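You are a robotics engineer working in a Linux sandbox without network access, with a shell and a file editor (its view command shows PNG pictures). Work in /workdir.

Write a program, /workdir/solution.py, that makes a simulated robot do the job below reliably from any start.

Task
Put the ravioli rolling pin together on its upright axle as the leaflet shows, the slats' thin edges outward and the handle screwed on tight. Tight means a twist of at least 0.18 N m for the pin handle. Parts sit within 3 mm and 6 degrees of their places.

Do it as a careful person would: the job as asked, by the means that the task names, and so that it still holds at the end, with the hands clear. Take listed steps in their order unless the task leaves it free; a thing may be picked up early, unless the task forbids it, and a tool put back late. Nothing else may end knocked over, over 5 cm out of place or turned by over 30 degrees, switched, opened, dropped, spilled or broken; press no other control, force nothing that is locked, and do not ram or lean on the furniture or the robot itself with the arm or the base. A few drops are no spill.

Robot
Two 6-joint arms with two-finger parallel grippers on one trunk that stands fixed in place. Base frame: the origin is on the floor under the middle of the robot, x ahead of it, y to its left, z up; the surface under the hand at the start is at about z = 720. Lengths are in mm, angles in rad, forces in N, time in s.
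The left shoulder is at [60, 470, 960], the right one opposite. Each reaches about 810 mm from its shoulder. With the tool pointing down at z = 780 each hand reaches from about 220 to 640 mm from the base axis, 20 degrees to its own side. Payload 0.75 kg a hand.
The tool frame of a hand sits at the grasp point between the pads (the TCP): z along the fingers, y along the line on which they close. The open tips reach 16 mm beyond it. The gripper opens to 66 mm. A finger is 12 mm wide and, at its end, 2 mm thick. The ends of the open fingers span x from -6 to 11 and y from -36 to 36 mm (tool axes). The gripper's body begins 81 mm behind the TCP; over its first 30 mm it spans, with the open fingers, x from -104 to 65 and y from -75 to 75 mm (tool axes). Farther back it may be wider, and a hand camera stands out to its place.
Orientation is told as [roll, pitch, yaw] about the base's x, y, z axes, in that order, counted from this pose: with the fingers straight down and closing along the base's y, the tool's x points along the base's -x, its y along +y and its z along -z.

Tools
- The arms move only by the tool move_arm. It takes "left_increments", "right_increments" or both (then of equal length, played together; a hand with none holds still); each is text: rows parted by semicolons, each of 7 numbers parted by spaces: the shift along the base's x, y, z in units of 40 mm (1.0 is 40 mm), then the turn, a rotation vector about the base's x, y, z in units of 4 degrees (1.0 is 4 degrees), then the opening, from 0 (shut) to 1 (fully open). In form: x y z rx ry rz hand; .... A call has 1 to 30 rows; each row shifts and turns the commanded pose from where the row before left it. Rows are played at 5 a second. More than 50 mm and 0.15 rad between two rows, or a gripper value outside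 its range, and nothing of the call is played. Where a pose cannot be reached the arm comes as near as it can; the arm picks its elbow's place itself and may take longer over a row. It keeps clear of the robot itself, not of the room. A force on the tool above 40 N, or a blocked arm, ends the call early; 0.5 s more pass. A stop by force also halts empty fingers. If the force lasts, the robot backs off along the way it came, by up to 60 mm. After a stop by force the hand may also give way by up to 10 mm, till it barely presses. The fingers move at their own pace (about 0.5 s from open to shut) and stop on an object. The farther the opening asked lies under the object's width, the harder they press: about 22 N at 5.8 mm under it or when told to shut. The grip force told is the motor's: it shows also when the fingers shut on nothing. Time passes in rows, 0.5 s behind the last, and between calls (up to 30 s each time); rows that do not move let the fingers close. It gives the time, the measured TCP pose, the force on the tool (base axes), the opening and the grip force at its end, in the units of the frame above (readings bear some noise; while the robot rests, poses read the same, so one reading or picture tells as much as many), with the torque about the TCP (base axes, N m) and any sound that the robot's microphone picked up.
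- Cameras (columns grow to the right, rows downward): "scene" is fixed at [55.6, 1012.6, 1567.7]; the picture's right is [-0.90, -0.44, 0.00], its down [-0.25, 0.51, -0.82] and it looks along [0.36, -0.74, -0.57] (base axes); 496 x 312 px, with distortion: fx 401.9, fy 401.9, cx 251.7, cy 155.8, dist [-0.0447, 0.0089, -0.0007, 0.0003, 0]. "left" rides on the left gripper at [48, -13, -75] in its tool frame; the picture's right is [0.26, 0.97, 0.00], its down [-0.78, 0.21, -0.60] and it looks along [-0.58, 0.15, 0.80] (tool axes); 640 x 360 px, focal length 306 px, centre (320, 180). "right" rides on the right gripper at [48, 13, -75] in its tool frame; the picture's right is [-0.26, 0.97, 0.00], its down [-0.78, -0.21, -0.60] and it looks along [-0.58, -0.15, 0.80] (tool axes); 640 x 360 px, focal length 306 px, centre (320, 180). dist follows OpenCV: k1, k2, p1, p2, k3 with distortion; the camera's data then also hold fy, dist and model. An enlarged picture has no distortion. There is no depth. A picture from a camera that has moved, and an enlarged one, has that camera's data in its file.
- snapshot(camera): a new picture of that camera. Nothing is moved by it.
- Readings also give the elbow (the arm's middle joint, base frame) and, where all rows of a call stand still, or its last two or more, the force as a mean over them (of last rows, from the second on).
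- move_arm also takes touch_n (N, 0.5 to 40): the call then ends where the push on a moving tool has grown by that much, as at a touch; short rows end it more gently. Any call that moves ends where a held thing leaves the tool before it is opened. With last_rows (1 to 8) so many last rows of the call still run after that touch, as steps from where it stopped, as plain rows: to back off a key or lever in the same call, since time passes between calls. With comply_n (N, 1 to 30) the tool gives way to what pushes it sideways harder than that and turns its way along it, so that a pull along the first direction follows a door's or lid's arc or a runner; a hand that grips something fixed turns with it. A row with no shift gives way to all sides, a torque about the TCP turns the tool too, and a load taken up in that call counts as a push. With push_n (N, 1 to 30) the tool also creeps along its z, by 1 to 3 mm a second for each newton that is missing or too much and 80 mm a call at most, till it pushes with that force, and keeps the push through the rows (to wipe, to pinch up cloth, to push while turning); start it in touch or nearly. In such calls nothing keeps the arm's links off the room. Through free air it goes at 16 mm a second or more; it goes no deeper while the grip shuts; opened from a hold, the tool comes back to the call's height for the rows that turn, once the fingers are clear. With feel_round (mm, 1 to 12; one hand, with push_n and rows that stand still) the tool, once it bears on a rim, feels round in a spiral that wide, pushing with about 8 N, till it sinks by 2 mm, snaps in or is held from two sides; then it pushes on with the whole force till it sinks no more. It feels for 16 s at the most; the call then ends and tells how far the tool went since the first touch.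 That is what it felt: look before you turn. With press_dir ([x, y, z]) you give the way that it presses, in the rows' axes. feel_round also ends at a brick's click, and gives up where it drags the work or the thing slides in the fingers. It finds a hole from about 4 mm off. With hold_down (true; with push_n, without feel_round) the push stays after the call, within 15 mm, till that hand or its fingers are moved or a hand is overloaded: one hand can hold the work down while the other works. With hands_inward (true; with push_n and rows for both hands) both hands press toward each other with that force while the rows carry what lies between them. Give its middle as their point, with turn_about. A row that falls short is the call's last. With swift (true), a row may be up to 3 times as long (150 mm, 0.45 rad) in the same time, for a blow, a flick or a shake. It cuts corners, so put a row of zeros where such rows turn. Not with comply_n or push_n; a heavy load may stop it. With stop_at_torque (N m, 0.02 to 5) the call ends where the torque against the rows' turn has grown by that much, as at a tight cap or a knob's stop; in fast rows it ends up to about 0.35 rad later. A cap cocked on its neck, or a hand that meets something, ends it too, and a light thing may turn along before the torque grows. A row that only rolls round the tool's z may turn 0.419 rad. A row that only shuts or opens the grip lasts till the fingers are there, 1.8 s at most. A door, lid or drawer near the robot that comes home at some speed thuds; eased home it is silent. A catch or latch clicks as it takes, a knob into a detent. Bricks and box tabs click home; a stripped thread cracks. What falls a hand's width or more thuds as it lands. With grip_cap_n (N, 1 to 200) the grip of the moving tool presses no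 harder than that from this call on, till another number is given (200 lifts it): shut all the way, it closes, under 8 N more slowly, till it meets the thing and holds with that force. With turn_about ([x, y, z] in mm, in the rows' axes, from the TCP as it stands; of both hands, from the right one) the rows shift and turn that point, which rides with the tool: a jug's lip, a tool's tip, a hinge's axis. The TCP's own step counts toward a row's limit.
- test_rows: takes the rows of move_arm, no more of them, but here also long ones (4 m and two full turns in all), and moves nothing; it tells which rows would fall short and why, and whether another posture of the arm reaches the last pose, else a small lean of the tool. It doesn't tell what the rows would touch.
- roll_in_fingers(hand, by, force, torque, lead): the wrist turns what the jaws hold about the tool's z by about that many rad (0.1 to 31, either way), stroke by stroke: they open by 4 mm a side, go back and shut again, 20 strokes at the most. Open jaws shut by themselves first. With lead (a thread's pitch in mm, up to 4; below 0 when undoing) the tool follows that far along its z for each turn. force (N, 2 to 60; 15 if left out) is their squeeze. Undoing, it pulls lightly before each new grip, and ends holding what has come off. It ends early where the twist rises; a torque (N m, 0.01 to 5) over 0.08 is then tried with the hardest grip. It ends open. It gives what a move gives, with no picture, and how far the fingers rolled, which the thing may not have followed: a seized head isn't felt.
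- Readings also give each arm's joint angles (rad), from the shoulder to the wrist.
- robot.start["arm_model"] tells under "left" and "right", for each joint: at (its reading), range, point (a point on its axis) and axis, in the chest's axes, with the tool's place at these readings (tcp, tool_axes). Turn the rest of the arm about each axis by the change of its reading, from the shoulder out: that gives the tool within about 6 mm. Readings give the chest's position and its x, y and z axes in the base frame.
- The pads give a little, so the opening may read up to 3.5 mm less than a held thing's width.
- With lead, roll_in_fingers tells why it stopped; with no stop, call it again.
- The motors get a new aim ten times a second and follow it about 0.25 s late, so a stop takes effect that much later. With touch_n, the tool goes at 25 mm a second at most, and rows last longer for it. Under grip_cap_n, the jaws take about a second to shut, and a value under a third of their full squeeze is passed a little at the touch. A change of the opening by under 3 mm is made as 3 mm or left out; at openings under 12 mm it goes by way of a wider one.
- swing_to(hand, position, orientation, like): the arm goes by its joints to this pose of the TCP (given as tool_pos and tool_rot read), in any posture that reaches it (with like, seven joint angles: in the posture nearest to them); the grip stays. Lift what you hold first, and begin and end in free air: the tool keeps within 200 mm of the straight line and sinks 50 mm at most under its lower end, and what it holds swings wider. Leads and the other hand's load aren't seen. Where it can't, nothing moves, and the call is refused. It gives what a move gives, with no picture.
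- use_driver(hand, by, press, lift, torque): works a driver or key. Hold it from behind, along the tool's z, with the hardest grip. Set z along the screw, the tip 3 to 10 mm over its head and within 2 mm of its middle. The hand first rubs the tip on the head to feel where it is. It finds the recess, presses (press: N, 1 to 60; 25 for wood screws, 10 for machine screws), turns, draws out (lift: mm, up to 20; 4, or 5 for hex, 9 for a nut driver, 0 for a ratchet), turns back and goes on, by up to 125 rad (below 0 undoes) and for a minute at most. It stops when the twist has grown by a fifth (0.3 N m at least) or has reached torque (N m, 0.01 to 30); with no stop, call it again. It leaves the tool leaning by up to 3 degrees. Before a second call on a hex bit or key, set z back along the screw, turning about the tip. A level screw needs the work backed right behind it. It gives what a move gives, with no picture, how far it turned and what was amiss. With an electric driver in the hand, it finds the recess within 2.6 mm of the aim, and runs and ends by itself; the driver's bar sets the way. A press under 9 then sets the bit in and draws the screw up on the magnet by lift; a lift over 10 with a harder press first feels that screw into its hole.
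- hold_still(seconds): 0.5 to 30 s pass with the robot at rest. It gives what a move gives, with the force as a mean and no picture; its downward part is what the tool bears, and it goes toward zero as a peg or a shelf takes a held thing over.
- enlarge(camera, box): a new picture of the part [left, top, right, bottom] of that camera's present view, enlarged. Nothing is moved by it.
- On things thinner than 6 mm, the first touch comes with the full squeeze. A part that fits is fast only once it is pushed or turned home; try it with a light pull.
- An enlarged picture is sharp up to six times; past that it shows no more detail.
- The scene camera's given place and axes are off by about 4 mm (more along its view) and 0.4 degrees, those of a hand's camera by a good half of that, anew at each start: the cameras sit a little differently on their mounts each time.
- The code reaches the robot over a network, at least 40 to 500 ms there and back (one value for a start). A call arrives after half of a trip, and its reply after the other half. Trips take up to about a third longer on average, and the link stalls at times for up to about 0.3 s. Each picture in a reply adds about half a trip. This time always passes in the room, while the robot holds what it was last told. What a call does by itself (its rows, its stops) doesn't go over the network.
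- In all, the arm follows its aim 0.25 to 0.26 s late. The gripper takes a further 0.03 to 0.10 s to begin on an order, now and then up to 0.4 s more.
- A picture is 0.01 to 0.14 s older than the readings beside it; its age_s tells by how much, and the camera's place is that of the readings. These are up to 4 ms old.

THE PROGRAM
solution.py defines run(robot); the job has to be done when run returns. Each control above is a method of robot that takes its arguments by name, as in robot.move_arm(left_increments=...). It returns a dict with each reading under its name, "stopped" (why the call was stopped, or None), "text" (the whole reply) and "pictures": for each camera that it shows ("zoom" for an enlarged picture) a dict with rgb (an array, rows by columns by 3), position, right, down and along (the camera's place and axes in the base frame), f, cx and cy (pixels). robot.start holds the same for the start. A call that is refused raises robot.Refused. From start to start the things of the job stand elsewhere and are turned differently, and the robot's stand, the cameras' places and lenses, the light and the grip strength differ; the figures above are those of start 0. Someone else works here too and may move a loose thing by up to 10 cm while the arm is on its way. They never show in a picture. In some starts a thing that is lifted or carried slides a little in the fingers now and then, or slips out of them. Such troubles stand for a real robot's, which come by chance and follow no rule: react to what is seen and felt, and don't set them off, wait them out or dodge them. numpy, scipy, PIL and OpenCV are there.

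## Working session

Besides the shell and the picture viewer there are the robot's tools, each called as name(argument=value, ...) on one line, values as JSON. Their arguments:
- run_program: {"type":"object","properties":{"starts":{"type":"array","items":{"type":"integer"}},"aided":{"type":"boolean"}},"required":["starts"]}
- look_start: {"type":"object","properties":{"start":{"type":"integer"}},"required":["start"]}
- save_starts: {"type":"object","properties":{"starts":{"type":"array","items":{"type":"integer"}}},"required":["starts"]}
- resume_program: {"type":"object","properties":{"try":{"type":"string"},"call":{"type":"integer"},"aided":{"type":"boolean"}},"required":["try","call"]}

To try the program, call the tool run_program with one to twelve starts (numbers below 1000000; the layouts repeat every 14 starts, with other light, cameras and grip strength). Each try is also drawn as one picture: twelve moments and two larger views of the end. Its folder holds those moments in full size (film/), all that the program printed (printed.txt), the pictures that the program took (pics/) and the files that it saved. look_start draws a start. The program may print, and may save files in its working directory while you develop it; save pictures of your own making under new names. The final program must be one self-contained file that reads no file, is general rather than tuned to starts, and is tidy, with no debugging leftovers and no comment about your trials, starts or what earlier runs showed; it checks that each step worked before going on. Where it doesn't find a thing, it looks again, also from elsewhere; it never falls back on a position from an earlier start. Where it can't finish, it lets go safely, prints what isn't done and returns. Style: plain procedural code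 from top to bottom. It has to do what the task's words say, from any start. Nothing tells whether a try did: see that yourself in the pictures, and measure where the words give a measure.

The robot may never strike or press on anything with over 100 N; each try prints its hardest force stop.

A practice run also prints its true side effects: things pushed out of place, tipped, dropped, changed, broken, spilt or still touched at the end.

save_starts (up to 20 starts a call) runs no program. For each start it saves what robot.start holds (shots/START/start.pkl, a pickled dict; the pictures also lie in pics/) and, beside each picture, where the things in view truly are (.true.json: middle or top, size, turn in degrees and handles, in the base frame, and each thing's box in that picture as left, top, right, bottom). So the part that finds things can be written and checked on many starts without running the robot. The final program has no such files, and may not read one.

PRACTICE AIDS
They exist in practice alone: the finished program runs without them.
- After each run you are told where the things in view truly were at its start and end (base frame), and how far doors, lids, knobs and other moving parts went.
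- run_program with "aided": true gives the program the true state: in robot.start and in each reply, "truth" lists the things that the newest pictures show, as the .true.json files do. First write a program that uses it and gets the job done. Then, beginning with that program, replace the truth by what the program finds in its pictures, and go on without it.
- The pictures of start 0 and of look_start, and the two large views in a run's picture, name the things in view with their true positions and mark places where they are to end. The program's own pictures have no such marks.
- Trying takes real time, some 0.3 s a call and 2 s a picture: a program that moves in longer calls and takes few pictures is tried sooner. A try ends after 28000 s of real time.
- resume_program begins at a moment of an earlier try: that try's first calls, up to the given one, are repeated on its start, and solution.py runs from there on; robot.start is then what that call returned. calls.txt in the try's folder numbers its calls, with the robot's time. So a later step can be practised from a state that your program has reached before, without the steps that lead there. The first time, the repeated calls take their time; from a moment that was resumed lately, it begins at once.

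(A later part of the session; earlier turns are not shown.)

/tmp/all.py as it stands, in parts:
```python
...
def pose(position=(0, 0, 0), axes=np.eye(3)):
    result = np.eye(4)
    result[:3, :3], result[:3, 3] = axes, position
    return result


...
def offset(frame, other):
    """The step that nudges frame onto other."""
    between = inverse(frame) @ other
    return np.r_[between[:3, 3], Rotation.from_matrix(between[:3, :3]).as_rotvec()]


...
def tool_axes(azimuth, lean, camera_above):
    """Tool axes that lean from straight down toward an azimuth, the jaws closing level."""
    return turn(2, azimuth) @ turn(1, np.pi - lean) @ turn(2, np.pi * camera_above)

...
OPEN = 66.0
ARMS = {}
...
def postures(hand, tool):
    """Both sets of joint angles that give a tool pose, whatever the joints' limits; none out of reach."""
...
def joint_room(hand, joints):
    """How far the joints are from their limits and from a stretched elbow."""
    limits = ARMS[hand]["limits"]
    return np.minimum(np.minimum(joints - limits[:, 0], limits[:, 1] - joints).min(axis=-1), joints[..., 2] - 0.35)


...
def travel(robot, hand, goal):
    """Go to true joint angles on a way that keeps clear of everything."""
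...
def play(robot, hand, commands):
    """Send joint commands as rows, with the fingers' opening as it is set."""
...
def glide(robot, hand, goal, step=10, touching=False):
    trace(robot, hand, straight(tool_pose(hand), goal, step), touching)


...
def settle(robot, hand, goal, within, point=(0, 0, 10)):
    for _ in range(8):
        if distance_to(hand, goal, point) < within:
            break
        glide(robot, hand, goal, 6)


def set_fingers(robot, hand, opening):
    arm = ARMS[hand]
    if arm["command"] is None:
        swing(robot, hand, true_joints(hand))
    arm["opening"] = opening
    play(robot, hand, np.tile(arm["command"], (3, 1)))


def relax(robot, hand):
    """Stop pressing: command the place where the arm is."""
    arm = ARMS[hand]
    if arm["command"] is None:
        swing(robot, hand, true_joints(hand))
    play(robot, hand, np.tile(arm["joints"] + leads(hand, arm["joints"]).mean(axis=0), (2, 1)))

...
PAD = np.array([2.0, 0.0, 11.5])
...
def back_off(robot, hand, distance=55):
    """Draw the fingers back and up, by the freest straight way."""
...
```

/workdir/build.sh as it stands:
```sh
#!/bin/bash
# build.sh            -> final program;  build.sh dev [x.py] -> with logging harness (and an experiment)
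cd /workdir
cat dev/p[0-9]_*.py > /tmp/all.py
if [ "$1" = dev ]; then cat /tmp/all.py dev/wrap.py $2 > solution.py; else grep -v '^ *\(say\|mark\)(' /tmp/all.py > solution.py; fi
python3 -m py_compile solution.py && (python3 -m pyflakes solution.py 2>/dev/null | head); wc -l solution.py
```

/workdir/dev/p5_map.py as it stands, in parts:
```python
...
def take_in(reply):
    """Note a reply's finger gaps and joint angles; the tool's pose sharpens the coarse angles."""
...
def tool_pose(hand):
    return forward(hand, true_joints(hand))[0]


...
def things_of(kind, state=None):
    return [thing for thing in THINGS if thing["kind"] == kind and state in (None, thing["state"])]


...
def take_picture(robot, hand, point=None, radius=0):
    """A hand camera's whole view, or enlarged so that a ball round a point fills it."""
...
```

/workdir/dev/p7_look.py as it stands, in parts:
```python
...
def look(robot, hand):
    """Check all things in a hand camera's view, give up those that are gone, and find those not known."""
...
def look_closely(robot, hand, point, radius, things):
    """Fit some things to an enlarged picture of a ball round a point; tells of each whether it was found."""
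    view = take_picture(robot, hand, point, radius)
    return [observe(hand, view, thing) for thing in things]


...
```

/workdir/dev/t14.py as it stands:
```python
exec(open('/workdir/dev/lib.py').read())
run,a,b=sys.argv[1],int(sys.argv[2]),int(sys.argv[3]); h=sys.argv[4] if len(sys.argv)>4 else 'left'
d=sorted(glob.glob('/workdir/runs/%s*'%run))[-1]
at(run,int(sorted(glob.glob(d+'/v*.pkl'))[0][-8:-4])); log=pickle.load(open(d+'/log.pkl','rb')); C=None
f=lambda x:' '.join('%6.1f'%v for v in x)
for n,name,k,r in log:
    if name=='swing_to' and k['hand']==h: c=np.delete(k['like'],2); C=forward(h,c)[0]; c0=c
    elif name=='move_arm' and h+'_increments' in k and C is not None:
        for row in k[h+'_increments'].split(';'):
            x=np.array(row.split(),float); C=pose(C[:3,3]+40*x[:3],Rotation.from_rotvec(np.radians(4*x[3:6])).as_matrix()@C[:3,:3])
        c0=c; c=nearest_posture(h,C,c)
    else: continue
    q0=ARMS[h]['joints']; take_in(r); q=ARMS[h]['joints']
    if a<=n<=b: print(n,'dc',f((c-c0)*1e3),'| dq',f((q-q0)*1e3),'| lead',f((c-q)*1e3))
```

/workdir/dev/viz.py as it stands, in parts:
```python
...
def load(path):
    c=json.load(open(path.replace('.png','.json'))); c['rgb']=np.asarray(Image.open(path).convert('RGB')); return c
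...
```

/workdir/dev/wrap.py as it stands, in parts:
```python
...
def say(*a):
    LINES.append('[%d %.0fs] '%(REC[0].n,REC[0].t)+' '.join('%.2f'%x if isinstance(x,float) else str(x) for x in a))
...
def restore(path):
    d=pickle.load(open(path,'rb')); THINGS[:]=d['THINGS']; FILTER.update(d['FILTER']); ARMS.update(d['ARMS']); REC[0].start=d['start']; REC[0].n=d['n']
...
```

View /workdir/runs/012_start0/film.png

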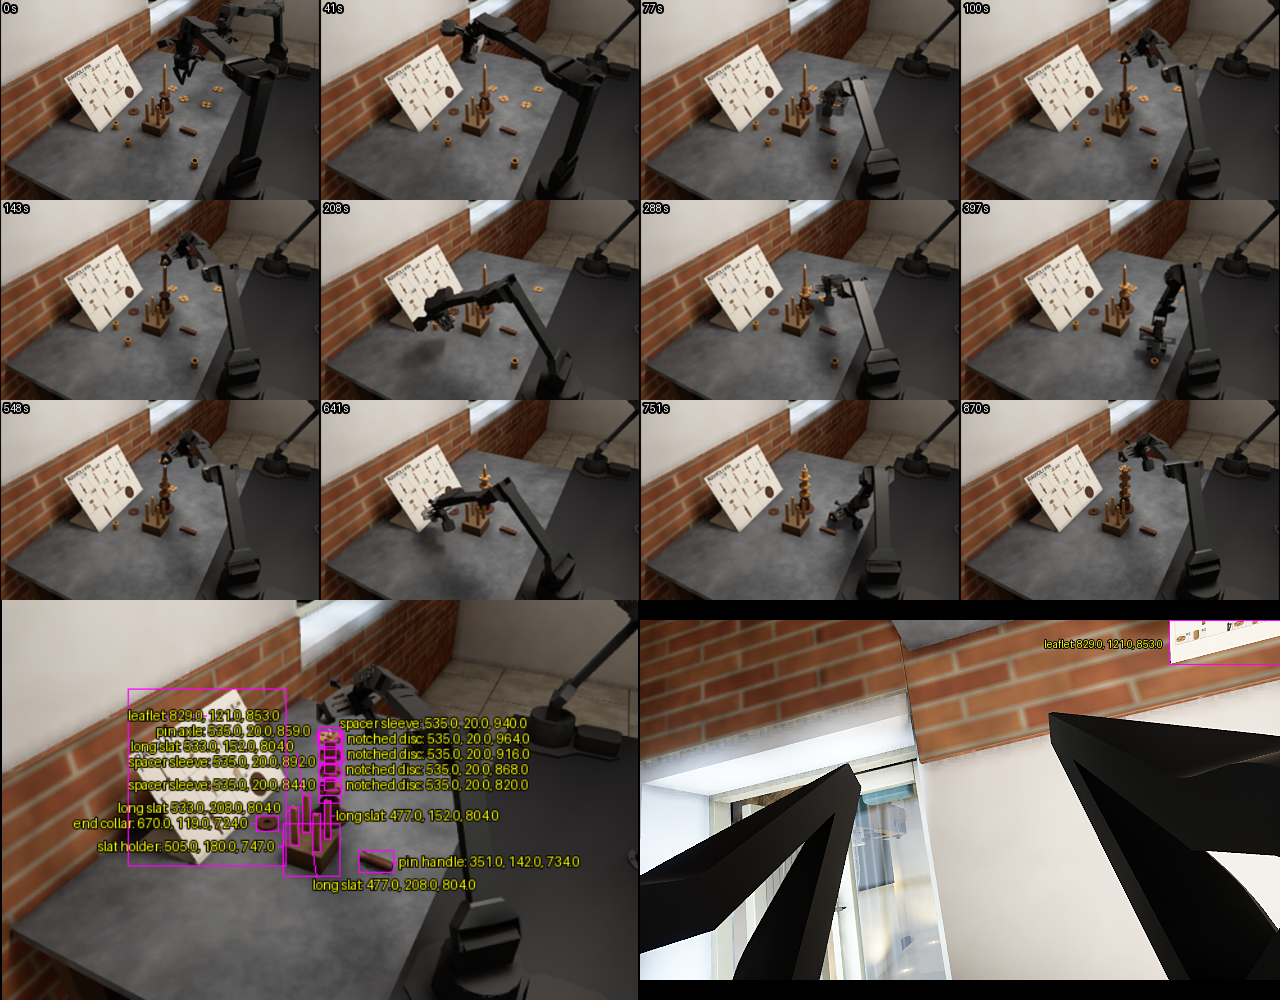

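```bash
cd /workdir && python3 - <<'E'
import pickle,numpy as np
d=pickle.load(open('runs/012_start0/state_h244.pkl','rb'))
np.set_printoptions(precision=3,suppress=True,linewidth=200)
for h,a in d['ARMS'].items(): print(h,a['shoulder'],a['mirror'],a['limits'].T,a['errors'],a['learnt'],a['joints'],sep='\n')
E
python3 dev/t14.py 012 330 420
```

```text
left
[ 60.  469.9 960. ]
-1.0
[[-3.054 -1.815  0.035 -3.054 -1.833 -3.054]
 [ 3.054  1.222  3.107  3.054  2.199  3.054]]
[ 0.016  0.004 -0.003 -0.056  0.011  0.017 -0.    -0.001  0.    -0.001 -0.002  0.     2.215  0.778  6.243 -0.002 -0.001 -0.001]
[[-0.003 -0.005  0.008 -0.002  0.001 -0.004]
 [ 0.004 -0.002  0.005  0.004 -0.008  0.003]]
[ 0.839  0.565  1.053 -0.382  0.811 -2.513]
right
[  60.  -470.1  960. ]
1.0
[[-3.054 -1.815  0.035 -3.054 -1.833 -3.054]
 [ 3.054  1.222  3.107  3.054  2.199  3.054]]
[-0.007 -0.005  0.007  0.031 -0.007 -0.075 -0.001  0.     0.    -0.001 -0.001 -0.     3.686 -2.064 -0.122 -0.003  0.001  0.001]
[[-0.002 -0.002 -0.001  0.007  0.002 -0.008]
 [ 0.     0.004 -0.002  0.004  0.    -0.007]]
[ 0.    -0.506  1.497 -0.021  1.41   0.068]
330 dc    2.7    0.0    6.7   -6.9   -2.4    2.2 | dq    1.9   -2.6    7.4   -3.0   -6.7    3.7 | lead    9.0  -39.2   -2.5  -11.2   -3.7    8.3
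331 dc    0.7   29.5  -14.2   -3.9    4.1  -13.4 | dq    2.3    8.9  -11.2   -7.2   11.1   -3.5 | lead    7.4  -18.6   -5.5   -7.9  -10.8   -1.6
333 dc  -15.6  -29.7   16.0    9.7    0.9   11.7 | dq   -4.2  -12.3   21.5    1.5  -15.9    5.0 | lead   -4.0  -36.0  -11.0    0.3    6.1    5.1
334 dc   13.4   23.2   -3.0    2.4   -7.1   -9.9 | dq    0.7    2.9   -5.6   10.3    3.8  -10.0 | lead    8.7  -15.7   -8.4   -7.7   -4.8    5.2
335 dc    1.3    2.9   -2.9   -8.2    5.9    6.7 | dq    3.6    0.0   -0.1  -11.7    0.8    7.1 | lead    6.4  -12.8  -11.2   -4.1    0.3    4.8
336 dc  -12.7    2.8   -2.8    0.2    5.1   -0.0 | dq   -0.2    5.1   -1.6   -0.3    9.6    2.0 | lead   -6.1  -15.1  -12.4   -3.6   -4.2    2.9
337 dc   -2.1  -23.1   -1.2    4.1    5.8    0.1 | dq   -5.8   -0.4   -5.6    7.5    8.9   -2.2 | lead   -2.4  -37.9   -7.9   -7.0   -7.3    5.2
338 dc   12.5   -1.9    1.3   -0.5  -13.4    0.0 | dq    1.4   -0.8   -1.2    0.1  -14.4    0.1 | lead    8.7  -39.0   -5.4   -7.6   -6.4    5.0
339 dc    2.3   -1.1    5.6   -3.5    3.2   -0.0 | dq    3.3   -3.5   10.7   -4.3   -7.2    1.7 | lead    7.7  -36.6  -10.5   -6.9    4.0    3.3
340 dc  -11.1   23.8   -2.5    0.6    8.1   -0.1 | dq    0.4    0.3    0.2   -1.6   11.9   -0.2 | lead   -3.8  -13.0  -13.2   -4.7    0.2    3.5
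342 dc   -1.0   10.4  175.2  -51.0 -171.3  103.8 | dq   -0.4    8.5  163.8  -52.8 -167.7  102.9 | lead   -4.4  -11.2   -1.8   -2.9   -3.3    4.4
343 dc    0.2   18.9   52.9  -27.5  -60.9   47.2 | dq   -0.3   19.1   52.0  -20.6  -59.0   45.3 | lead   -3.9  -11.3   -0.8   -9.8   -5.2    6.3
344 dc    5.9  -13.5  -10.9    4.1    2.5   -2.1 | dq   -0.4   -0.1   -0.1    3.7    4.9   -0.2 | lead    2.4  -24.7  -11.6   -9.5   -7.6    4.4
345 dc    0.0    0.0    0.0    0.0    0.0    0.0 | dq    0.2   -0.3   -0.3   -6.9   -7.2    5.0 | lead    2.2  -24.4  -11.3   -2.5   -0.4   -0.7
346 dc   -0.0  -39.6 -136.3   54.0  139.3  -96.5 | dq   -0.4  -30.7 -119.0   54.5  133.5  -90.1 | lead    2.6  -33.3  -28.7   -3.0    5.4   -7.1
348 dc    0.0    0.0    0.0    0.0    0.0    0.0 | dq  -90.9  -80.6   21.5   83.8 -122.4  605.2 | lead   -2.2  -37.5   -3.4    0.5   -3.2    4.4
349 dc    0.0    0.0    0.0    0.0    0.0    0.0 | dq  -89.2  -83.5   30.4   88.9 -120.7  601.0 | lead   -2.3  -38.7   -1.3   -1.1   -3.6   11.9
350 dc    0.0    0.0    0.0    0.0    0.0    0.0 | dq -136.1   34.1   23.2  140.9  -24.7  792.1 | lead   -1.2  -12.6    2.6   -3.6  -10.5   13.9
351 dc    0.0    0.0    0.0    0.0    0.0    0.0 | dq -131.1   31.6   47.9  128.9  -37.9  817.0 | lead   -3.6  -11.4   -4.6    6.0   -1.5    2.0
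352 dc    0.0    0.0    0.0    0.0    0.0    0.0 | dq -132.8   30.5   42.1  139.5  -31.1  802.7 | lead   -4.2   -9.1   -5.9    4.9    0.8    4.4
353 dc    0.0    0.0    0.0    0.0    0.0    0.0 | dq  -28.3   96.7   80.0  127.6 -108.7  621.6 | lead   -4.3  -11.5    1.3    4.8   -8.5    6.1
354 dc    0.0    0.0    0.0    0.0    0.0    0.0 | dq  -29.6   97.9   97.0  136.1 -115.1  623.1 | lead   -3.4  -12.2    0.6   -0.4   -4.5    9.9
355 dc   -0.0   -0.0    0.0    0.0    0.0   -0.0 | dq    0.1    0.4    6.1   -0.1   -5.8    6.8 | lead   -3.5  -12.6   -5.5   -0.4    1.3    3.1
357 dc    0.0    0.0    0.0    0.0    0.0    0.0 | dq   -0.4    0.4    0.4    2.1    6.9    2.2 | lead   -3.1  -13.0   -5.9   -2.5   -5.7    0.9
358 dc   13.9   71.0  -21.5   47.2  -55.2  -57.1 | dq    5.5   68.1   -8.8   42.0  -61.7  -53.1 | lead    5.3  -10.1  -18.6    2.8    0.9   -3.1
359 dc  -12.5    3.3   15.8    2.4   10.2    7.7 | dq   -0.2    4.3    4.4    9.8    7.6   -5.3 | lead   -7.1  -11.0   -7.3   -4.5    3.4    9.8
360 dc   -2.3  -21.9    3.0   -3.8   -6.3    7.7 | dq   -5.0    0.6    0.3   -9.7    6.0   14.4 | lead   -4.4  -33.6   -4.6    1.3   -8.9    3.1
361 dc   12.4   -1.6    2.7   -3.5   -9.8  -13.0 | dq    0.6   -0.4   -0.2   -2.5   -9.0   -7.7 | lead    7.3  -34.7   -1.7    0.3   -9.8   -2.2
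362 dc    2.0   -1.2    2.9    4.8   -0.9    6.2 | dq    1.4    0.0    0.0   12.5   -1.9   -1.4 | lead    7.9  -35.9    1.1   -7.4   -8.7    5.5
364 dc  -13.0   49.9  -21.7   13.8  -18.5  -27.9 | dq    1.5   26.7  -11.3    3.9  -15.7  -18.9 | lead   -6.5  -12.7   -9.3    2.4  -11.6   -3.5
365 dc   -2.1    0.4   19.2   11.3   -4.4   -2.9 | dq   -1.8   -0.1    9.7    1.9  -14.2    1.9 | lead   -6.8  -12.2    0.2   11.7   -1.8   -8.3
366 dc    0.0    0.5  -10.5    9.3   15.1   -4.8 | dq   -2.1    1.1    1.3   22.2   19.7  -17.8 | lead   -4.8  -12.8  -11.6   -1.1   -6.4    4.7
367 dc   14.4  -23.7   -2.4  -10.4   -5.3   13.8 | dq    3.4   -0.3   -7.1  -17.2   -4.1   20.8 | lead    6.3  -36.2   -7.0    5.6   -7.5   -2.3
369 dc  -14.6   25.0   11.4    1.3   -6.6   -3.7 | dq   -3.4    2.2    3.9   26.1  -12.3  -25.8 | lead   -4.9  -13.4    0.6  -19.2   -1.9   19.7
370 dc   13.1  -23.4   -0.0    6.7    1.2   -7.0 | dq    2.3    0.2    1.3  -23.2    7.4   17.6 | lead    5.9  -37.1   -0.7   10.8   -8.1   -4.9
371 dc  -11.2   -0.9   -7.2  -13.4    4.5   11.3 | dq    0.2   -0.1   -0.9   -5.1    3.2    9.8 | lead   -5.5  -37.9   -7.0    2.5   -6.8   -3.3
372 dc   -0.6   -0.8   -0.0   10.2   -4.9  -12.3 | dq   -0.3   -1.5    0.1   -2.1   -1.0    0.1 | lead   -5.8  -37.2   -7.1   14.8  -10.8  -15.7
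373 dc   -0.0   24.5   -0.0   12.3   -4.0  -11.7 | dq    0.1    0.3   -1.7   11.0  -11.0   -5.0 | lead   -5.8  -13.1   -5.4   16.1   -3.8  -22.4
374 dc    0.0    0.0    7.5    1.3    2.7   -0.0 | dq   -0.1    0.8    1.1   15.6   -0.3  -20.5 | lead   -5.7  -13.8    1.0    1.7   -0.8   -2.0
375 dc    0.0    0.0    0.4   -5.8    7.3   10.1 | dq   -0.2    0.1    5.1   -3.3    1.9    4.7 | lead   -5.5  -14.0   -3.7   -0.8    4.6    3.4
376 dc   -0.0  -23.7   -8.0  -11.1    5.4    8.3 | dq   -0.1   -0.2   -0.1  -10.2   12.2    4.8 | lead   -5.4  -37.5  -11.6   -1.7   -2.3    6.9
377 dc    0.0    0.0    0.0    0.0    0.0    0.0 | dq   -0.2   -0.9   -3.0    1.2    4.5    0.3 | lead   -5.3  -36.6   -8.6   -2.9   -6.7    6.6
378 dc    0.0    0.0    0.0    0.0    0.0    0.0 | dq   -0.4   -0.5   -0.4    0.0   -0.3   -0.1 | lead   -4.8  -36.2   -8.2   -2.9   -6.5    6.7
379 dc    0.0 -101.6   16.0  -63.0   87.0   72.0 | dq   -0.7  -99.4   11.0  -75.5   79.4   87.7 | lead   -4.2  -38.4   -3.1    9.6    1.2   -9.0
381 dc    0.0    0.0    0.0    0.0    0.0    0.0 | dq  398.0 -357.3 -172.8  -40.1  558.6    5.1 | lead   -1.8  -36.5  -18.7   -1.2    1.9   -1.2
383 dc   32.8  232.0 -340.4  -37.6  116.5   73.6 | dq   26.2  210.4 -345.5  -38.1  120.9   72.9 | lead    4.8  -15.0  -13.7   -0.7   -2.6   -0.5
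384 dc  -12.0  -33.1   47.6   -7.8  -37.0   -0.0 | dq    0.1  -11.3   41.6   -8.7  -39.8   -0.5 | lead   -7.2  -36.8   -7.7    0.2    0.3    0.0
385 dc   -1.0   24.4   -9.2    3.5    1.6   -0.0 | dq   -0.1   -0.7    3.4   -0.2    2.7   -0.1 | lead   -8.1  -11.7  -20.4    3.9   -0.8    0.1
386 dc   -0.9    3.2   -6.3    1.1    1.7    0.7 | dq   -1.6    1.5   -6.7    0.4    2.1   -0.1 | lead   -7.4   -9.9  -20.0    4.6   -1.2    0.9
387 dc   12.9    1.8   -0.0    0.7    0.0    0.7 | dq   -0.0    5.2   -5.5    1.7   -0.1    4.6 | lead    5.6  -13.3  -14.4    3.6   -1.0   -2.9
388 dc    0.8  -26.9   12.6   -4.4    0.0   -5.8 | dq    0.3   -0.1    0.1   -4.0    5.3   -1.9 | lead    6.2  -40.1   -2.0    3.2   -6.3   -6.9
389 dc    0.5   -3.3    5.8    3.4    1.1   -1.9 | dq    2.7   -5.3    7.3    0.3   -3.2   -1.5 | lead    4.0  -38.1   -3.4    6.4   -2.0   -7.2
390 dc  -13.5   26.8  -18.0    2.7   -2.3   -0.0 | dq   -4.6   -1.0    2.9    7.1   -4.1   -7.1 | lead   -4.9  -10.3  -24.4    2.0   -0.2   -0.1
391 dc   11.4    3.0   -4.4   -3.1    0.8    3.9 | dq    0.2    3.5  -11.5   -2.4    5.5   -0.2 | lead    6.3  -10.8  -17.3    1.3   -4.9    4.0
393 dc    2.1  -29.4   25.0   -2.2   -1.3    4.9 | dq    1.2   -0.2    7.0   -0.0    0.3    3.9 | lead    7.2  -40.0    0.6   -0.9   -6.5    5.0
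395 dc    1.1   -2.5    4.0   -1.4   -6.9  -13.0 | dq    2.6   -5.6   13.4   -2.9  -10.5   -0.1 | lead    5.7  -36.9   -8.8    0.7   -2.8   -7.8
396 dc  -12.1   29.2  -17.9    3.0    1.5   -0.6 | dq    0.2   -0.1    0.1    0.4   -6.9   -6.7 | lead   -6.6   -7.6  -26.8    3.2    5.6   -1.8
397 dc   -1.7    3.2   -9.5    1.2   10.6   12.9 | dq   -2.7    4.1  -13.4    4.7   15.9    2.3 | lead   -5.5   -8.5  -22.9   -0.4    0.3    8.8
399 dc   12.2   -8.6  226.0   26.2 -201.2  -66.6 | dq    0.4   -3.8  203.7   24.8 -190.9  -55.4 | lead    6.2  -13.3   -0.6    1.1  -10.1   -2.4
400 dc    0.3    8.5   44.9   11.0  -51.6  -18.2 | dq    1.0    6.7   41.8   12.1  -62.2  -13.6 | lead    5.5  -11.5    2.5   -0.1    0.5   -7.0
401 dc   -5.4  -11.3  -18.4    0.1   -1.6   10.5 | dq   -0.2   -1.3    2.2    1.9   -4.3   -2.7 | lead    0.3  -21.5  -18.1   -1.9    3.1    6.2
402 dc    0.0    0.0    0.0    0.0    0.0    0.0 | dq    0.4   -0.1   -0.1    0.1   -1.7   -0.4 | lead   -0.1  -21.4  -18.1   -2.0    4.8    6.6
403 dc  -47.7 -209.0  352.4   72.6 -133.2 -124.6 | dq  -39.8 -192.6  334.6   66.1 -124.3 -114.9 | lead   -8.1  -37.9   -0.3    4.5   -4.1   -3.1
405 dc    0.0    0.0    0.0    0.0    0.0    0.0 | dq -219.4 -337.8   57.9 -108.3  210.0 -841.5 | lead   -3.2  -29.0   -3.1   -5.1    2.7   -4.3
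406 dc    0.0    0.0    0.0    0.0    0.0    0.0 | dq -212.2 -333.6   52.4 -118.9  215.9 -839.7 | lead   -5.6  -22.3    0.5   -2.8   -0.4   -6.8
407 dc    0.0    0.0    0.0    0.0    0.0    0.0 | dq -215.9 -333.4   53.7 -115.1  214.9 -846.3 | lead   -4.3  -14.3    3.3   -4.5   -2.4   -2.9
```

```bash
cd /workdir && cat > dev/x2.py <<'E'
def dev_run(robot):
    restore('/workdir/runs/012_start0/state_h244.pkl')
    tool=pose([505,60,1100],tool_axes(-np.pi/2,1.35,True))
    q=max(postures('left',tool),key=lambda q:joint_room('left',q))
    travel(robot,'left',q); A=ARMS['left']
    f=lambda x:' '.join('%6.1f'%v for v in x)
    def rep(tag): say(tag,'lead',f((A['command']-A['joints'])*1e3),'| q',f((A['joints']-q0)*1e3),'|',f((np.delete(robot.last['left_joint angles'],2)-q0)*1e3))
    def hold(n,s=.5):
        for _ in range(n): take_in(robot.hold_still(seconds=s)); rep('hold')
    q0=A['joints'].copy(); say(q0*1e3); rep('swing'); hold(10); hold(3,5)
    for step in ([0,0,0,0,20,0],[0,0,0,0,-20,0],[0,0,0,0,4,0],[0,0,30,0,0,0],[0,0,-30,0,0,0],[0,0,-4,0,0,0],[0,0,0,20,0,0],[0,0,0,-20,0,0],[0,0,0,0,0,20],[0,0,0,0,0,-20],[0,40,0,0,0,0],[0,3,0,0,0,0],[0,-40,0,0,0,0],[20,0,0,0,0,0],[2,0,0,0,0,0],[-20,0,0,0,0,0]):
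        play(robot,'left',np.array([A['command']+np.array(step)*1e-3])); rep(str(step)+'\n    '); hold(5); hold(1,4)
E
./build.sh dev dev/x2.py
```

```text
1467 solution.py
```

resume_program(try="012_start0", call=522)

```text
start 0: the program ran to its end; ended at 1131 s after 131 calls; force stops 0; side effects: none; picture: runs/013_start0/film.png
truly, at the start (base frame, mm): notched disc middle [579.0, -175.0, 724.0], turned 169.0 degrees; spacer sleeve middle [251.0, 324.0, 740.0], turned 158.0 degrees; notched disc middle [343.0, -105.0, 724.0], turned 101.0 degrees; spacer sleeve middle [562.0, 340.0, 740.0], turned -32.0 degrees; notched disc middle [329.0, -289.0, 724.0], turned -2.0 degrees; spacer sleeve middle [676.0, 270.0, 740.0], turned 97.0 degrees; notched disc middle [476.0, -106.0, 724.0], turned -47.0 degrees; long slat middle [477.0, 208.0, 804.0], turned -180.0 degrees; long slat middle [533.0, 208.0, 804.0], turned -180.0 degrees; long slat middle [477.0, 152.0, 804.0], turned -180.0 degrees; long slat middle [533.0, 152.0, 804.0], turned -180.0 degrees; end collar middle [670.0, 119.0, 724.0], turned 34.0 degrees; pin handle middle [351.0, 142.0, 734.0], turned 177.0 degrees; pin axle middle [535.0, 20.0, 859.0], turned -90.0 degrees; slat holder middle [505.0, 180.0, 747.0], turned -90.0 degrees
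truly, at the end (base frame, mm): notched disc middle [535.0, 20.0, 964.0], turned 179.0 degrees; spacer sleeve middle [535.0, 20.0, 892.0], turned 31.0 degrees; notched disc middle [535.0, 20.0, 820.0], turned 178.0 degrees; spacer sleeve middle [535.0, 20.0, 844.0], turned 41.0 degrees; notched disc middle [535.0, 20.0, 916.0], turned -1.0 degrees; spacer sleeve middle [535.0, 20.0, 940.0], turned 68.0 degrees; notched disc middle [535.0, 20.0, 868.0], turned -1.0 degrees; long slat middle [477.0, 208.0, 804.0], turned -180.0 degrees; long slat middle [533.0, 208.0, 804.0], turned -180.0 degrees; long slat middle [477.0, 152.0, 804.0], turned -180.0 degrees; long slat middle [533.0, 152.0, 804.0], turned -180.0 degrees; end collar middle [670.0, 119.0, 724.0], turned 34.0 degrees; pin handle middle [351.0, 142.0, 734.0], turned 177.0 degrees; pin axle middle [535.0, 20.0, 859.0], turned -91.0 degrees; slat holder middle [505.0, 180.0, 747.0], turned -90.0 degrees; leaflet middle [829.0, 121.0, 853.0], turned -90.0 degrees
[652 1126s] hold lead   -5.4  -24.7  -12.1    7.5    2.0    2.0 | q    2.5   16.9    9.7    6.9    5.2    7.3 |    3.0   16.9    9.2    7.1    5.3    7.0
[653 1131s] hold lead   -5.1  -24.4  -11.7    7.3    2.3    2.1 | q    2.2   16.5    9.3    7.1    4.9    7.2 |    3.0   16.9    9.2    7.1    5.3    7.0
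[653 1131s] cpu 0.48
```

```bash
cd /workdir && cut -c1-125 runs/013_start0/say.txt | sed 's/^\[[0-9]* //' | head -170
```

```text
880s] [ 432.   500.1 1231.8 1462.9 1080.7 1477. ]
880s] swing lead   -4.9  -10.9    1.6   14.4    3.2    9.4 | q    0.0    0.0    0.0    0.0    0.0    0.0 |   -1.0    0.9
881s] hold lead   -4.3  -11.3    1.2   13.1    2.0    8.9 | q   -0.6    0.4    0.4    1.3    1.2    0.4 |   -1.0    0.9 
883s] hold lead   -4.0  -11.1   -0.6   13.0    2.0    9.0 | q   -0.9    0.3    2.2    1.4    1.2    0.3 |   -1.0    0.9 
884s] hold lead   -4.3  -11.5   -9.7    4.2    3.6    9.1 | q   -0.6    0.6   11.3   10.2   -0.4    0.3 |   -1.0    0.9 
886s] hold lead   -4.1  -11.7   -9.9    4.2    3.8    9.0 | q   -0.7    0.8   11.5   10.2   -0.6    0.4 |   -1.0    0.9 
887s] hold lead   -4.1  -11.8  -11.1    4.4    4.0    8.9 | q   -0.8    0.9   12.7   10.0   -0.8    0.4 |   -1.0    0.9 
889s] hold lead   -4.0  -12.0  -11.2    4.2    4.0    8.9 | q   -0.9    1.1   12.8   10.1   -0.8    0.4 |   -1.0    0.9 
890s] hold lead   -3.6  -13.2  -10.7    4.0    3.9    8.9 | q   -1.3    2.3   12.3   10.4   -0.6    0.4 |   -1.0    2.9 
892s] hold lead   -3.5  -12.8  -12.3    4.1    3.8    9.1 | q   -1.3    1.9   13.9   10.3   -0.5    0.3 |   -1.0    2.9 
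893s] hold lead   -3.4  -13.1  -12.6    2.6    3.9    9.2 | q   -1.5    2.3   14.2   11.8   -0.7    0.1 |   -1.0    2.9 
895s] hold lead   -3.7  -13.4  -12.8    2.5    3.7    9.2 | q   -1.2    2.5   14.4   11.8   -0.5    0.2 |   -1.0    2.9 
901s] hold lead   -2.4  -13.3  -14.7    2.5    4.1    9.3 | q   -2.5    2.5   16.3   11.9   -0.8    0.1 |   -3.0    2.9 
907s] hold lead   -2.2  -13.8  -15.0    2.5    3.9    9.1 | q   -2.7    2.9   16.6   11.9   -0.6    0.2 |   -3.0    2.9 
913s] hold lead   -2.1  -13.9  -15.3    2.5    3.8    9.1 | q   -2.8    3.1   16.9   11.9   -0.5    0.3 |   -3.0    2.9 
914s] [0, 0, 0, 0, 20, 0]
     lead   -2.0  -14.3  -14.8    2.2    6.0    9.1 | q   -2.9    3.5   16.4   12.2   17.3    0.3 |   -3.0    3.9   16.2   12
916s] hold lead   -2.2  -14.4  -14.7    2.3    5.6    9.2 | q   -2.7    3.5   16.3   12.1   17.6    0.2 |   -3.0    3.9 
917s] hold lead   -2.0  -14.3  -14.7    2.3    6.0    9.2 | q   -2.9    3.5   16.3   12.1   17.2    0.2 |   -3.0    3.9 
918s] hold lead   -2.0  -14.3  -14.7    2.5    5.8    9.1 | q   -2.9    3.5   16.3   11.9   17.4    0.2 |   -3.0    3.9 
920s] hold lead   -2.0  -14.3  -14.7    2.5    6.0    9.1 | q   -2.9    3.4   16.3   11.9   17.2    0.2 |   -3.0    3.9 
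922s] hold lead   -2.1  -14.3  -14.7    2.5    5.6    9.2 | q   -2.8    3.5   16.3   11.9   17.6    0.2 |   -3.0    3.9 
926s] hold lead   -1.9  -14.8  -13.2    2.7    6.0    9.0 | q   -3.0    4.0   14.8   11.7   17.3    0.4 |   -3.0    3.9 
928s] [0, 0, 0, 0, -20, 0]
     lead   -1.6  -14.8  -10.9    7.6   -3.0   -2.8 | q   -3.3    4.0   12.5    6.8    6.2   12.2 |   -3.0    3.9   12.2    7
929s] hold lead   -1.8  -15.1  -10.0    7.7   -2.4   -2.8 | q   -3.1    4.2   11.6    6.7    5.6   12.2 |   -3.0    3.9 
931s] hold lead   -1.6  -14.9   -9.8    7.5   -2.0   -2.8 | q   -3.3    4.0   11.4    6.9    5.2   12.1 |   -3.0    3.9 
932s] hold lead   -1.8  -16.6   -7.8    7.6   -2.3   -2.8 | q   -3.1    5.7    9.4    6.8    5.5   12.1 |   -3.0    5.9 
934s] hold lead   -1.6  -16.5   -7.6    7.4   -2.1   -2.6 | q   -3.2    5.6    9.2    7.0    5.3   12.0 |   -3.0    5.9 
935s] hold lead   -1.5  -16.9   -6.2    7.5   -1.7   -2.9 | q   -3.4    6.1    7.8    6.9    5.0   12.2 |   -3.0    5.9 
940s] hold lead   -1.0  -17.3   -4.4    7.7   -2.1   -3.0 | q   -3.9    6.4    6.0    6.7    5.3   12.4 |   -4.0    5.9 
941s] [0, 0, 0, 0, 4, 0]
     lead   -1.1  -17.3   -4.3    6.5    1.7   -1.0 | q   -3.8    6.4    5.9    7.9    5.5   10.4 |   -4.0    5.9    5.2    8
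943s] hold lead   -0.9  -18.4   -3.8    6.2    2.0   -1.0 | q   -3.9    7.5    5.4    8.2    5.2   10.4 |   -4.0    7.9 
944s] hold lead   -0.9  -18.4   -3.8    6.2    2.0   -1.0 | q   -3.9    7.5    5.4    8.2    5.2   10.4 |   -4.0    7.9 
946s] hold lead   -1.0  -18.0   -5.5    6.0    2.1   -0.9 | q   -3.9    7.2    7.1    8.4    5.2   10.2 |   -4.0    7.9 
947s] hold lead   -1.0  -18.2   -5.5    6.0    1.9   -0.9 | q   -3.9    7.3    7.1    8.3    5.4   10.2 |   -4.0    7.9 
949s] hold lead   -1.0  -18.2   -5.5    6.0    1.9   -0.9 | q   -3.9    7.3    7.1    8.3    5.4   10.2 |   -4.0    7.9 
954s] hold lead   -1.2  -18.7   -6.0    6.4    1.5   -1.0 | q   -3.7    7.9    7.6    8.0    5.7   10.4 |   -4.0    7.9 
955s] [0, 0, 30, 0, 0, 0]
     lead   -1.1  -18.7    6.0    6.3    0.7    1.0 | q   -3.8    7.8   25.6    8.1    6.5    8.3 |   -4.0    7.9   25.2    8
956s] hold lead   -1.0  -18.7    5.0    6.1    0.7    1.0 | q   -3.9    7.9   26.6    8.2    6.5    8.3 |   -4.0    7.9 
958s] hold lead   -0.8  -19.0    4.7    6.5    0.7    0.9 | q   -4.1    8.2   26.9    7.9    6.5    8.5 |   -4.0    7.9 
959s] hold lead   -0.8  -18.6    3.0    6.3    0.7    1.0 | q   -4.1    7.8   28.6    8.1    6.5    8.4 |   -4.0    7.9 
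961s] hold lead   -1.0  -18.9    2.9    6.2    0.8    0.9 | q   -3.9    8.1   28.7    8.2    6.4    8.4 |   -4.0    7.9 
962s] hold lead   -1.1  -20.2    3.2    6.4    0.6    0.9 | q   -3.8    9.4   28.4    8.0    6.7    8.4 |   -4.0    9.9 
967s] hold lead   -0.9  -20.1    1.3    6.1    1.0    1.0 | q   -4.0    9.2   30.3    8.3    6.3    8.4 |   -4.0    9.9 
968s] [0, 0, -30, 0, 0, 0]
     lead   -0.8  -20.3  -14.7    6.2   -1.4    1.0 | q   -4.1    9.4   16.3    8.2    8.6    8.4 |   -4.0    9.9   16.2    8
970s] hold lead   -0.8  -20.1  -12.6    6.0   -1.0    1.0 | q   -4.1    9.2   14.2    8.4    8.3    8.4 |   -4.0    9.9 
971s] hold lead   -0.9  -20.5  -10.9    6.2   -1.5    0.9 | q   -4.0    9.6   12.5    8.2    8.7    8.5 |   -4.0    9.9 
973s] hold lead   -0.9  -20.4  -10.7    6.2   -1.2    0.9 | q   -4.0    9.5   12.3    8.2    8.4    8.4 |   -4.0    9.9 
974s] hold lead   -0.8  -20.5   -9.8    6.1   -1.0    0.9 | q   -4.1    9.6   11.4    8.3    8.2    8.4 |   -4.0    9.9 
976s] hold lead   -0.8  -20.3   -9.7    6.1   -1.0    1.0 | q   -4.1    9.5   11.3    8.3    8.2    8.4 |   -4.0    9.9 
981s] hold lead   -0.6  -20.5   -7.9    6.4   -0.8    0.9 | q   -4.3    9.6    9.5    8.0    8.1    8.4 |   -4.0    9.9 
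982s] [0, 0, -4, 0, 0, 0]
     lead   -0.6  -20.5  -11.8    6.4   -1.0    1.0 | q   -4.3    9.6    9.4    8.0    8.2    8.4 |   -4.0    9.9    9.2    8
984s] hold lead   -0.6  -20.9  -10.2    6.1   -1.1    0.8 | q   -4.3   10.0    7.8    8.3    8.4    8.6 |   -4.0    9.9 
985s] hold lead   -0.8  -20.6   -9.8    6.4   -1.1   -0.7 | q   -4.1    9.7    7.4    7.9    8.3   10.0 |   -4.0    9.9 
987s] hold lead   -0.8  -21.0   -8.2    6.6   -1.1   -0.8 | q   -4.1   10.1    5.8    7.8    8.4   10.2 |   -4.0    9.9 
988s] hold lead   -0.7  -20.9   -8.1    6.6   -1.1   -0.8 | q   -4.2   10.0    5.7    7.8    8.3   10.2 |   -4.0    9.9 
990s] hold lead   -0.7  -20.9   -8.1    6.6   -1.1   -0.8 | q   -4.2   10.0    5.7    7.8    8.3   10.2 |   -4.0   10.9 
995s] hold lead   -0.8  -21.4   -6.7    6.7   -1.1   -0.7 | q   -4.1   10.5    4.3    7.7    8.3   10.1 |   -4.0   10.9 
996s] [0, 0, 0, 20, 0, 0]
     lead   -0.7  -21.1   -6.5   17.1    0.8   -0.9 | q   -4.2   10.3    4.1   17.3    6.4   10.2 |   -4.0   10.9    4.2   17
997s] hold lead   -0.6  -21.3   -6.6   15.5    2.1   -0.7 | q   -4.3   10.4    4.2   18.9    5.2   10.1 |   -4.0   10.9 
999s] hold lead   -0.6  -21.3   -6.6   15.5    2.1   -0.7 | q   -4.3   10.4    4.2   18.9    5.2   10.1 |   -4.0   10.9 
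1000s] hold lead   -0.7  -21.1   -6.5   15.5    2.1   -0.8 | q   -4.2   10.3    4.1   18.9    5.1   10.1 |   -4.0   10.9
1002s] hold lead   -0.6  -20.6   -6.8   15.5    2.3   -0.9 | q   -4.3    9.7    4.4   18.9    4.9   10.3 |   -4.0    9.9
1003s] hold lead   -0.6  -20.6   -6.8   15.5    2.3   -0.9 | q   -4.3    9.7    4.4   18.9    4.9   10.3 |   -4.0    9.9
1008s] hold lead   -1.0  -20.8   -5.0   15.5    3.7   -2.7 | q   -3.9    9.9    2.6   18.9    3.5   12.0 |   -4.0    9.9
1010s] [0, 0, 0, -20, 0, 0]
     lead   -1.0  -20.9   -5.2    2.3    3.3    0.8 | q   -3.9   10.0    2.8   12.1    4.0    8.5 |   -4.0    9.9    2.2   12
1011s] hold lead   -0.9  -20.4   -6.7    2.9    3.8   -0.6 | q   -4.0    9.5    4.3   11.5    3.4    9.9 |   -4.0    9.9
1012s] hold lead   -0.9  -20.4   -6.7    2.9    3.8   -0.6 | q   -4.0    9.5    4.3   11.5    3.4    9.9 |   -4.0    9.9
1014s] hold lead   -0.9  -20.4   -6.7    2.6    3.8   -0.6 | q   -4.0    9.6    4.3   11.8    3.4    9.9 |   -4.0    9.9
1016s] hold lead   -0.9  -20.4   -6.7    2.6    3.8   -0.6 | q   -4.0    9.6    4.3   11.8    3.4    9.9 |   -4.0    9.9
1017s] hold lead   -0.8  -20.5   -6.7    4.3    3.7   -0.8 | q   -4.1    9.6    4.3   10.1    3.6   10.2 |   -4.0    9.9
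1022s] hold lead   -0.6  -20.6   -6.8    4.2    4.0   -0.9 | q   -4.3    9.7    4.4   10.2    3.2   10.3 |   -4.0    9.9
1023s] [0, 0, 0, 0, 0, 20]
     lead   -0.5  -20.9   -7.1    4.4    1.1    8.9 | q   -4.4   10.0    4.7   10.0    6.1   20.5 |   -4.0    9.9    4.2   10
1025s] hold lead   -0.5  -20.9   -7.1    4.4    1.1    8.9 | q   -4.4   10.0    4.7   10.0    6.1   20.5 |   -4.0    9.9
1026s] hold lead   -0.5  -20.9   -7.1    4.4    1.1    8.9 | q   -4.4   10.0    4.7   10.0    6.1   20.5 |   -4.0    9.9
1028s] hold lead   -0.6  -20.7   -6.9    6.3    0.9    5.0 | q   -4.3    9.8    4.5    8.1    6.4   24.4 |   -4.0    9.9
1029s] hold lead   -0.7  -20.5   -6.6    6.6    0.7    3.4 | q   -4.2    9.6    4.1    7.8    6.5   25.9 |   -4.0    9.9
1030s] hold lead   -0.6  -21.0   -5.1    6.7    1.0    3.2 | q   -4.3   10.1    2.7    7.7    6.2   26.2 |   -4.0    9.9
1036s] hold lead   -0.6  -20.7   -4.8    7.5    0.9    3.1 | q   -4.2    9.9    2.4    6.9    6.4   26.2 |   -4.0    9.9
1037s] [0, 0, 0, 0, 0, -20]
     lead   -0.7  -21.5   -4.7    4.6    0.5    4.1 | q   -4.2   10.6    2.3    9.7    6.7    5.2 |   -4.0   10.9    2.2   10
1038s] hold lead   -0.8  -20.7   -8.0    4.4    2.1    4.1 | q   -4.1    9.9    5.6   10.0    5.1    5.2 |   -4.0    9.9
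1040s] hold lead   -0.9  -20.9   -8.1    4.6    1.7    4.1 | q   -4.0   10.1    5.7    9.8    5.5    5.3 |   -4.0    9.9
1041s] hold lead   -0.9  -20.9   -8.1    4.6    1.7    4.1 | q   -4.0   10.1    5.7    9.8    5.5    5.3 |   -4.0    9.9
1043s] hold lead   -1.0  -20.5   -9.7    4.4    1.8    4.2 | q   -3.9    9.6    7.3   10.0    5.5    5.1 |   -4.0    9.9
1044s] hold lead   -1.0  -20.5   -9.7    4.4    1.8    4.2 | q   -3.9    9.6    7.3   10.0    5.5    5.1 |   -4.0    9.9
1049s] hold lead   -0.7  -20.1  -11.8    2.4    1.8    6.0 | q   -4.2    9.3    9.4   11.9    5.4    3.3 |   -4.0    9.9
1050s] [0, 40, 0, 0, 0, 0]
     lead   -1.0  -11.5  -11.9    4.3    1.8    6.0 | q   -3.9   40.7    9.5   10.1    5.4    3.4 |   -4.0   40.9    9.2   10
1052s] hold lead   -1.0  -11.5  -11.9    4.3    1.8    6.0 | q   -3.9   40.7    9.5   10.1    5.4    3.4 |   -4.0   40.9
1053s] hold lead   -0.9  -11.9  -11.9    4.4    0.7    6.0 | q   -4.0   41.0    9.5   10.0    6.5    3.3 |   -4.0   40.9
1055s] hold lead   -0.9  -11.9  -11.9    4.4    0.7    6.0 | q   -4.0   41.0    9.5   10.0    6.5    3.3 |   -4.0   40.9
1056s] hold lead   -0.8  -12.0  -12.0    4.4    0.9    6.0 | q   -4.1   41.2    9.6   10.0    6.3    3.3 |   -4.0   40.9
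1058s] hold lead   -0.6  -12.9  -11.3    4.2    0.8    6.1 | q   -4.3   42.0    8.9   10.2    6.4    3.2 |   -4.0   42.9
1063s] hold lead   -0.5  -13.7  -10.0    4.4    0.6    6.0 | q   -4.4   42.9    7.6   10.0    6.6    3.4 |   -4.0   42.9
1064s] [0, 3, 0, 0, 0, 0]
     lead   -0.6  -10.8  -10.2    6.4    1.0    5.9 | q   -4.3   42.9    7.8    8.0    6.2    3.5 |   -4.0   42.9    7.2    8
1066s] hold lead   -0.7  -10.9  -10.2    6.4    0.7    5.9 | q   -4.2   43.1    7.8    8.0    6.6    3.4 |   -4.0   42.9
1067s] hold lead   -0.7  -10.9  -10.2    6.4    0.7    5.9 | q   -4.2   43.1    7.8    8.0    6.6    3.4 |   -4.0   44.9
1068s] hold lead   -0.7  -12.2   -9.7    6.3    0.6    6.1 | q   -4.2   44.3    7.3    8.1    6.6    3.2 |   -4.0   44.9
1070s] hold lead   -0.6  -12.2   -9.7    6.2    1.0    6.0 | q   -4.3   44.4    7.3    8.2    6.2    3.3 |   -4.0   44.9
1072s] hold lead   -0.6  -12.3   -9.7    6.2    0.7    6.1 | q   -4.2   44.5    7.3    8.2    6.5    3.3 |   -4.0   44.9
1076s] hold lead   -0.5  -13.1   -9.5    6.1    1.1    6.1 | q   -4.4   45.2    7.1    8.3    6.2    3.2 |   -4.0   45.9
1078s] [0, -40, 0, 0, 0, 0]
     lead   -0.3  -38.3   -9.7    2.4   -0.7    8.0 | q   -4.6   30.5    7.3   12.0    8.0    1.3 |   -4.0   30.9    7.2   12
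1079s] hold lead   -0.2  -38.0   -9.7    2.4   -0.6    8.0 | q   -4.7   30.2    7.3   12.0    7.8    1.4 |   -4.0   30.9
1081s] hold lead   -0.3  -36.9  -10.0    2.4   -1.2    7.9 | q   -4.5   29.0    7.6   12.0    8.4    1.4 |   -4.0   28.9
1082s] hold lead   -0.3  -36.6   -9.8    2.2   -1.0    8.0 | q   -4.6   28.7    7.4   12.2    8.2    1.4 |   -4.0   28.9
1084s] hold lead   -0.4  -36.2   -9.7    2.2   -1.3    8.0 | q   -4.5   28.4    7.3   12.2    8.5    1.4 |   -4.0   28.9
1085s] hold lead   -0.2  -34.9  -10.1    2.6   -0.8    6.2 | q   -4.6   27.0    7.7   11.8    8.1    3.1 |   -4.0   26.9
1090s] hold lead   -0.4  -33.3  -10.4    2.8   -1.2    6.1 | q   -4.5   25.5    8.0   11.6    8.5    3.2 |   -4.0   24.9
1091s] [20, 0, 0, 0, 0, 0]
     lead    5.9  -33.2  -10.3    2.8   -0.8    6.1 | q    9.2   25.3    7.9   11.6    8.1    3.3 |   10.0   24.9    7.2   12
1093s] hold lead    5.4  -32.5  -11.7    2.7   -1.2    6.3 | q    9.7   24.6    9.3   11.7    8.4    3.0 |   10.0   24.9
1094s] hold lead    5.2  -32.2  -11.5    2.3   -1.3    6.4 | q   10.0   24.3    9.1   12.1    8.5    3.0 |   10.0   24.9
1096s] hold lead    5.1  -31.5  -11.7    2.3   -1.2    6.3 | q   10.0   23.7    9.3   12.1    8.5    3.1 |   10.0   23.9
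1097s] hold lead    5.1  -31.5  -12.0    2.3   -1.1    7.8 | q   10.0   23.7    9.6   12.1    8.3    1.5 |   10.0   23.9
1099s] hold lead    5.0  -30.8  -13.4    2.1   -1.0    8.0 | q   10.1   22.9   11.0   12.3    8.3    1.4 |   10.0   23.9
1104s] hold lead    4.3  -29.4  -13.8    2.2   -0.8    7.8 | q   10.8   21.5   11.4   12.2    8.0    1.6 |   11.0   21.9
1105s] [2, 0, 0, 0, 0, 0]
     lead    5.8  -29.2  -13.7    2.1    0.5    7.9 | q   11.3   21.4   11.3   12.3    6.7    1.5 |   11.0   21.9   11.2   12
1107s] hold lead    5.8  -28.0  -14.2    2.3    0.6    7.8 | q   11.3   20.2   11.8   12.1    6.7    1.6 |   11.0   19.9
1108s] hold lead    5.8  -27.8  -14.1    2.2    0.8    7.8 | q   11.3   20.0   11.7   12.2    6.5    1.6 |   11.0   19.9
1110s] hold lead    5.6  -27.5  -13.8    2.5    0.8    6.2 | q   11.6   19.7   11.4   11.9    6.5    3.1 |   11.0   19.9
1111s] hold lead    5.4  -27.4  -13.7    2.4    0.6    6.3 | q   11.7   19.5   11.3   12.0    6.7    3.1 |   11.0   19.9
1112s] hold lead    5.3  -27.1  -13.6    2.4    0.5    6.3 | q   11.8   19.3   11.2   12.0    6.8    3.0 |   11.0   19.9
1117s] hold lead    4.3  -25.6  -13.8    2.3    0.9    6.2 | q   12.9   17.8   11.4   12.0    6.3    3.1 |   13.0   17.9
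1119s] [-20, 0, 0, 0, 0, 0]
     lead   -6.7  -25.6  -13.7    7.5    1.9    2.2 | q    3.8   17.8   11.3    6.8    5.3    7.2 |    4.0   17.9   11.2    7
1120s] hold lead   -6.0  -25.3  -13.6    7.5    2.1    2.2 | q    3.1   17.5   11.2    6.9    5.1    7.2 |    3.0   17.9
1122s] hold lead   -5.9  -25.7  -11.9    7.3    2.0    2.1 | q    3.0   17.8    9.5    7.0    5.3    7.3 |    3.0   17.9
1123s] hold lead   -5.8  -25.6  -12.0    7.5    1.4    2.2 | q    2.9   17.7    9.6    6.9    5.8    7.2 |    3.0   17.9
1125s] hold lead   -5.5  -25.4  -11.9    7.4    1.8    2.1 | q    2.7   17.6    9.5    7.0    5.4    7.2 |    3.0   17.9
1126s] hold lead   -5.4  -24.7  -12.1    7.5    2.0    2.0 | q    2.5   16.9    9.7    6.9    5.2    7.3 |    3.0   16.9
1131s] hold lead   -5.1  -24.4  -11.7    7.3    2.3    2.1 | q    2.2   16.5    9.3    7.1    4.9    7.2 |    3.0   16.9
1131s] cpu 0.48
```

```bash
cd /workdir
cat > dev/x3.py <<'E'
def dev_run(robot):
    restore('/workdir/runs/012_start0/state_h244.pkl')
    ax=things_of('axle')[0]; top=max(things_of('disc'),key=lambda t:t['frame'][2,3])
    c=top['frame'][:3,3]
    T=lambda az,back=0: pose(c,tool_axes(np.radians(az),1.2,True))@pose(-PAD-[0,0,back])
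    q=max(postures('left',T(-62,70)),key=lambda q:joint_room('left',q))
    travel(robot,'left',q); look(robot,'left')
    glide(robot,'left',T(-62,20)); look_closely(robot,'left',c,40,[top,ax]); glide(robot,'left',T(-62)); settle(robot,'left',T(-62),1)
    set_fingers(robot,'left',0); set_fingers(robot,'left',0); say(ARMS['left']['gap'])
    for az in (-66,-70,-75,-80,-90):
        glide(robot,'left',T(az),3,touching=True); say(az,offset(T(az),tool_pose('left'))*[1,1,1,57,57,57],robot.last['left_force'],robot.last['left_ft_torque'],ARMS['left']['gap'])
        take_picture(robot,'left')
    relax(robot,'left'); set_fingers(robot,'left',OPEN); back_off(robot,'left'); take_picture(robot,'left')
E
./build.sh dev dev/x3.py
```

```text
1468 solution.py
```

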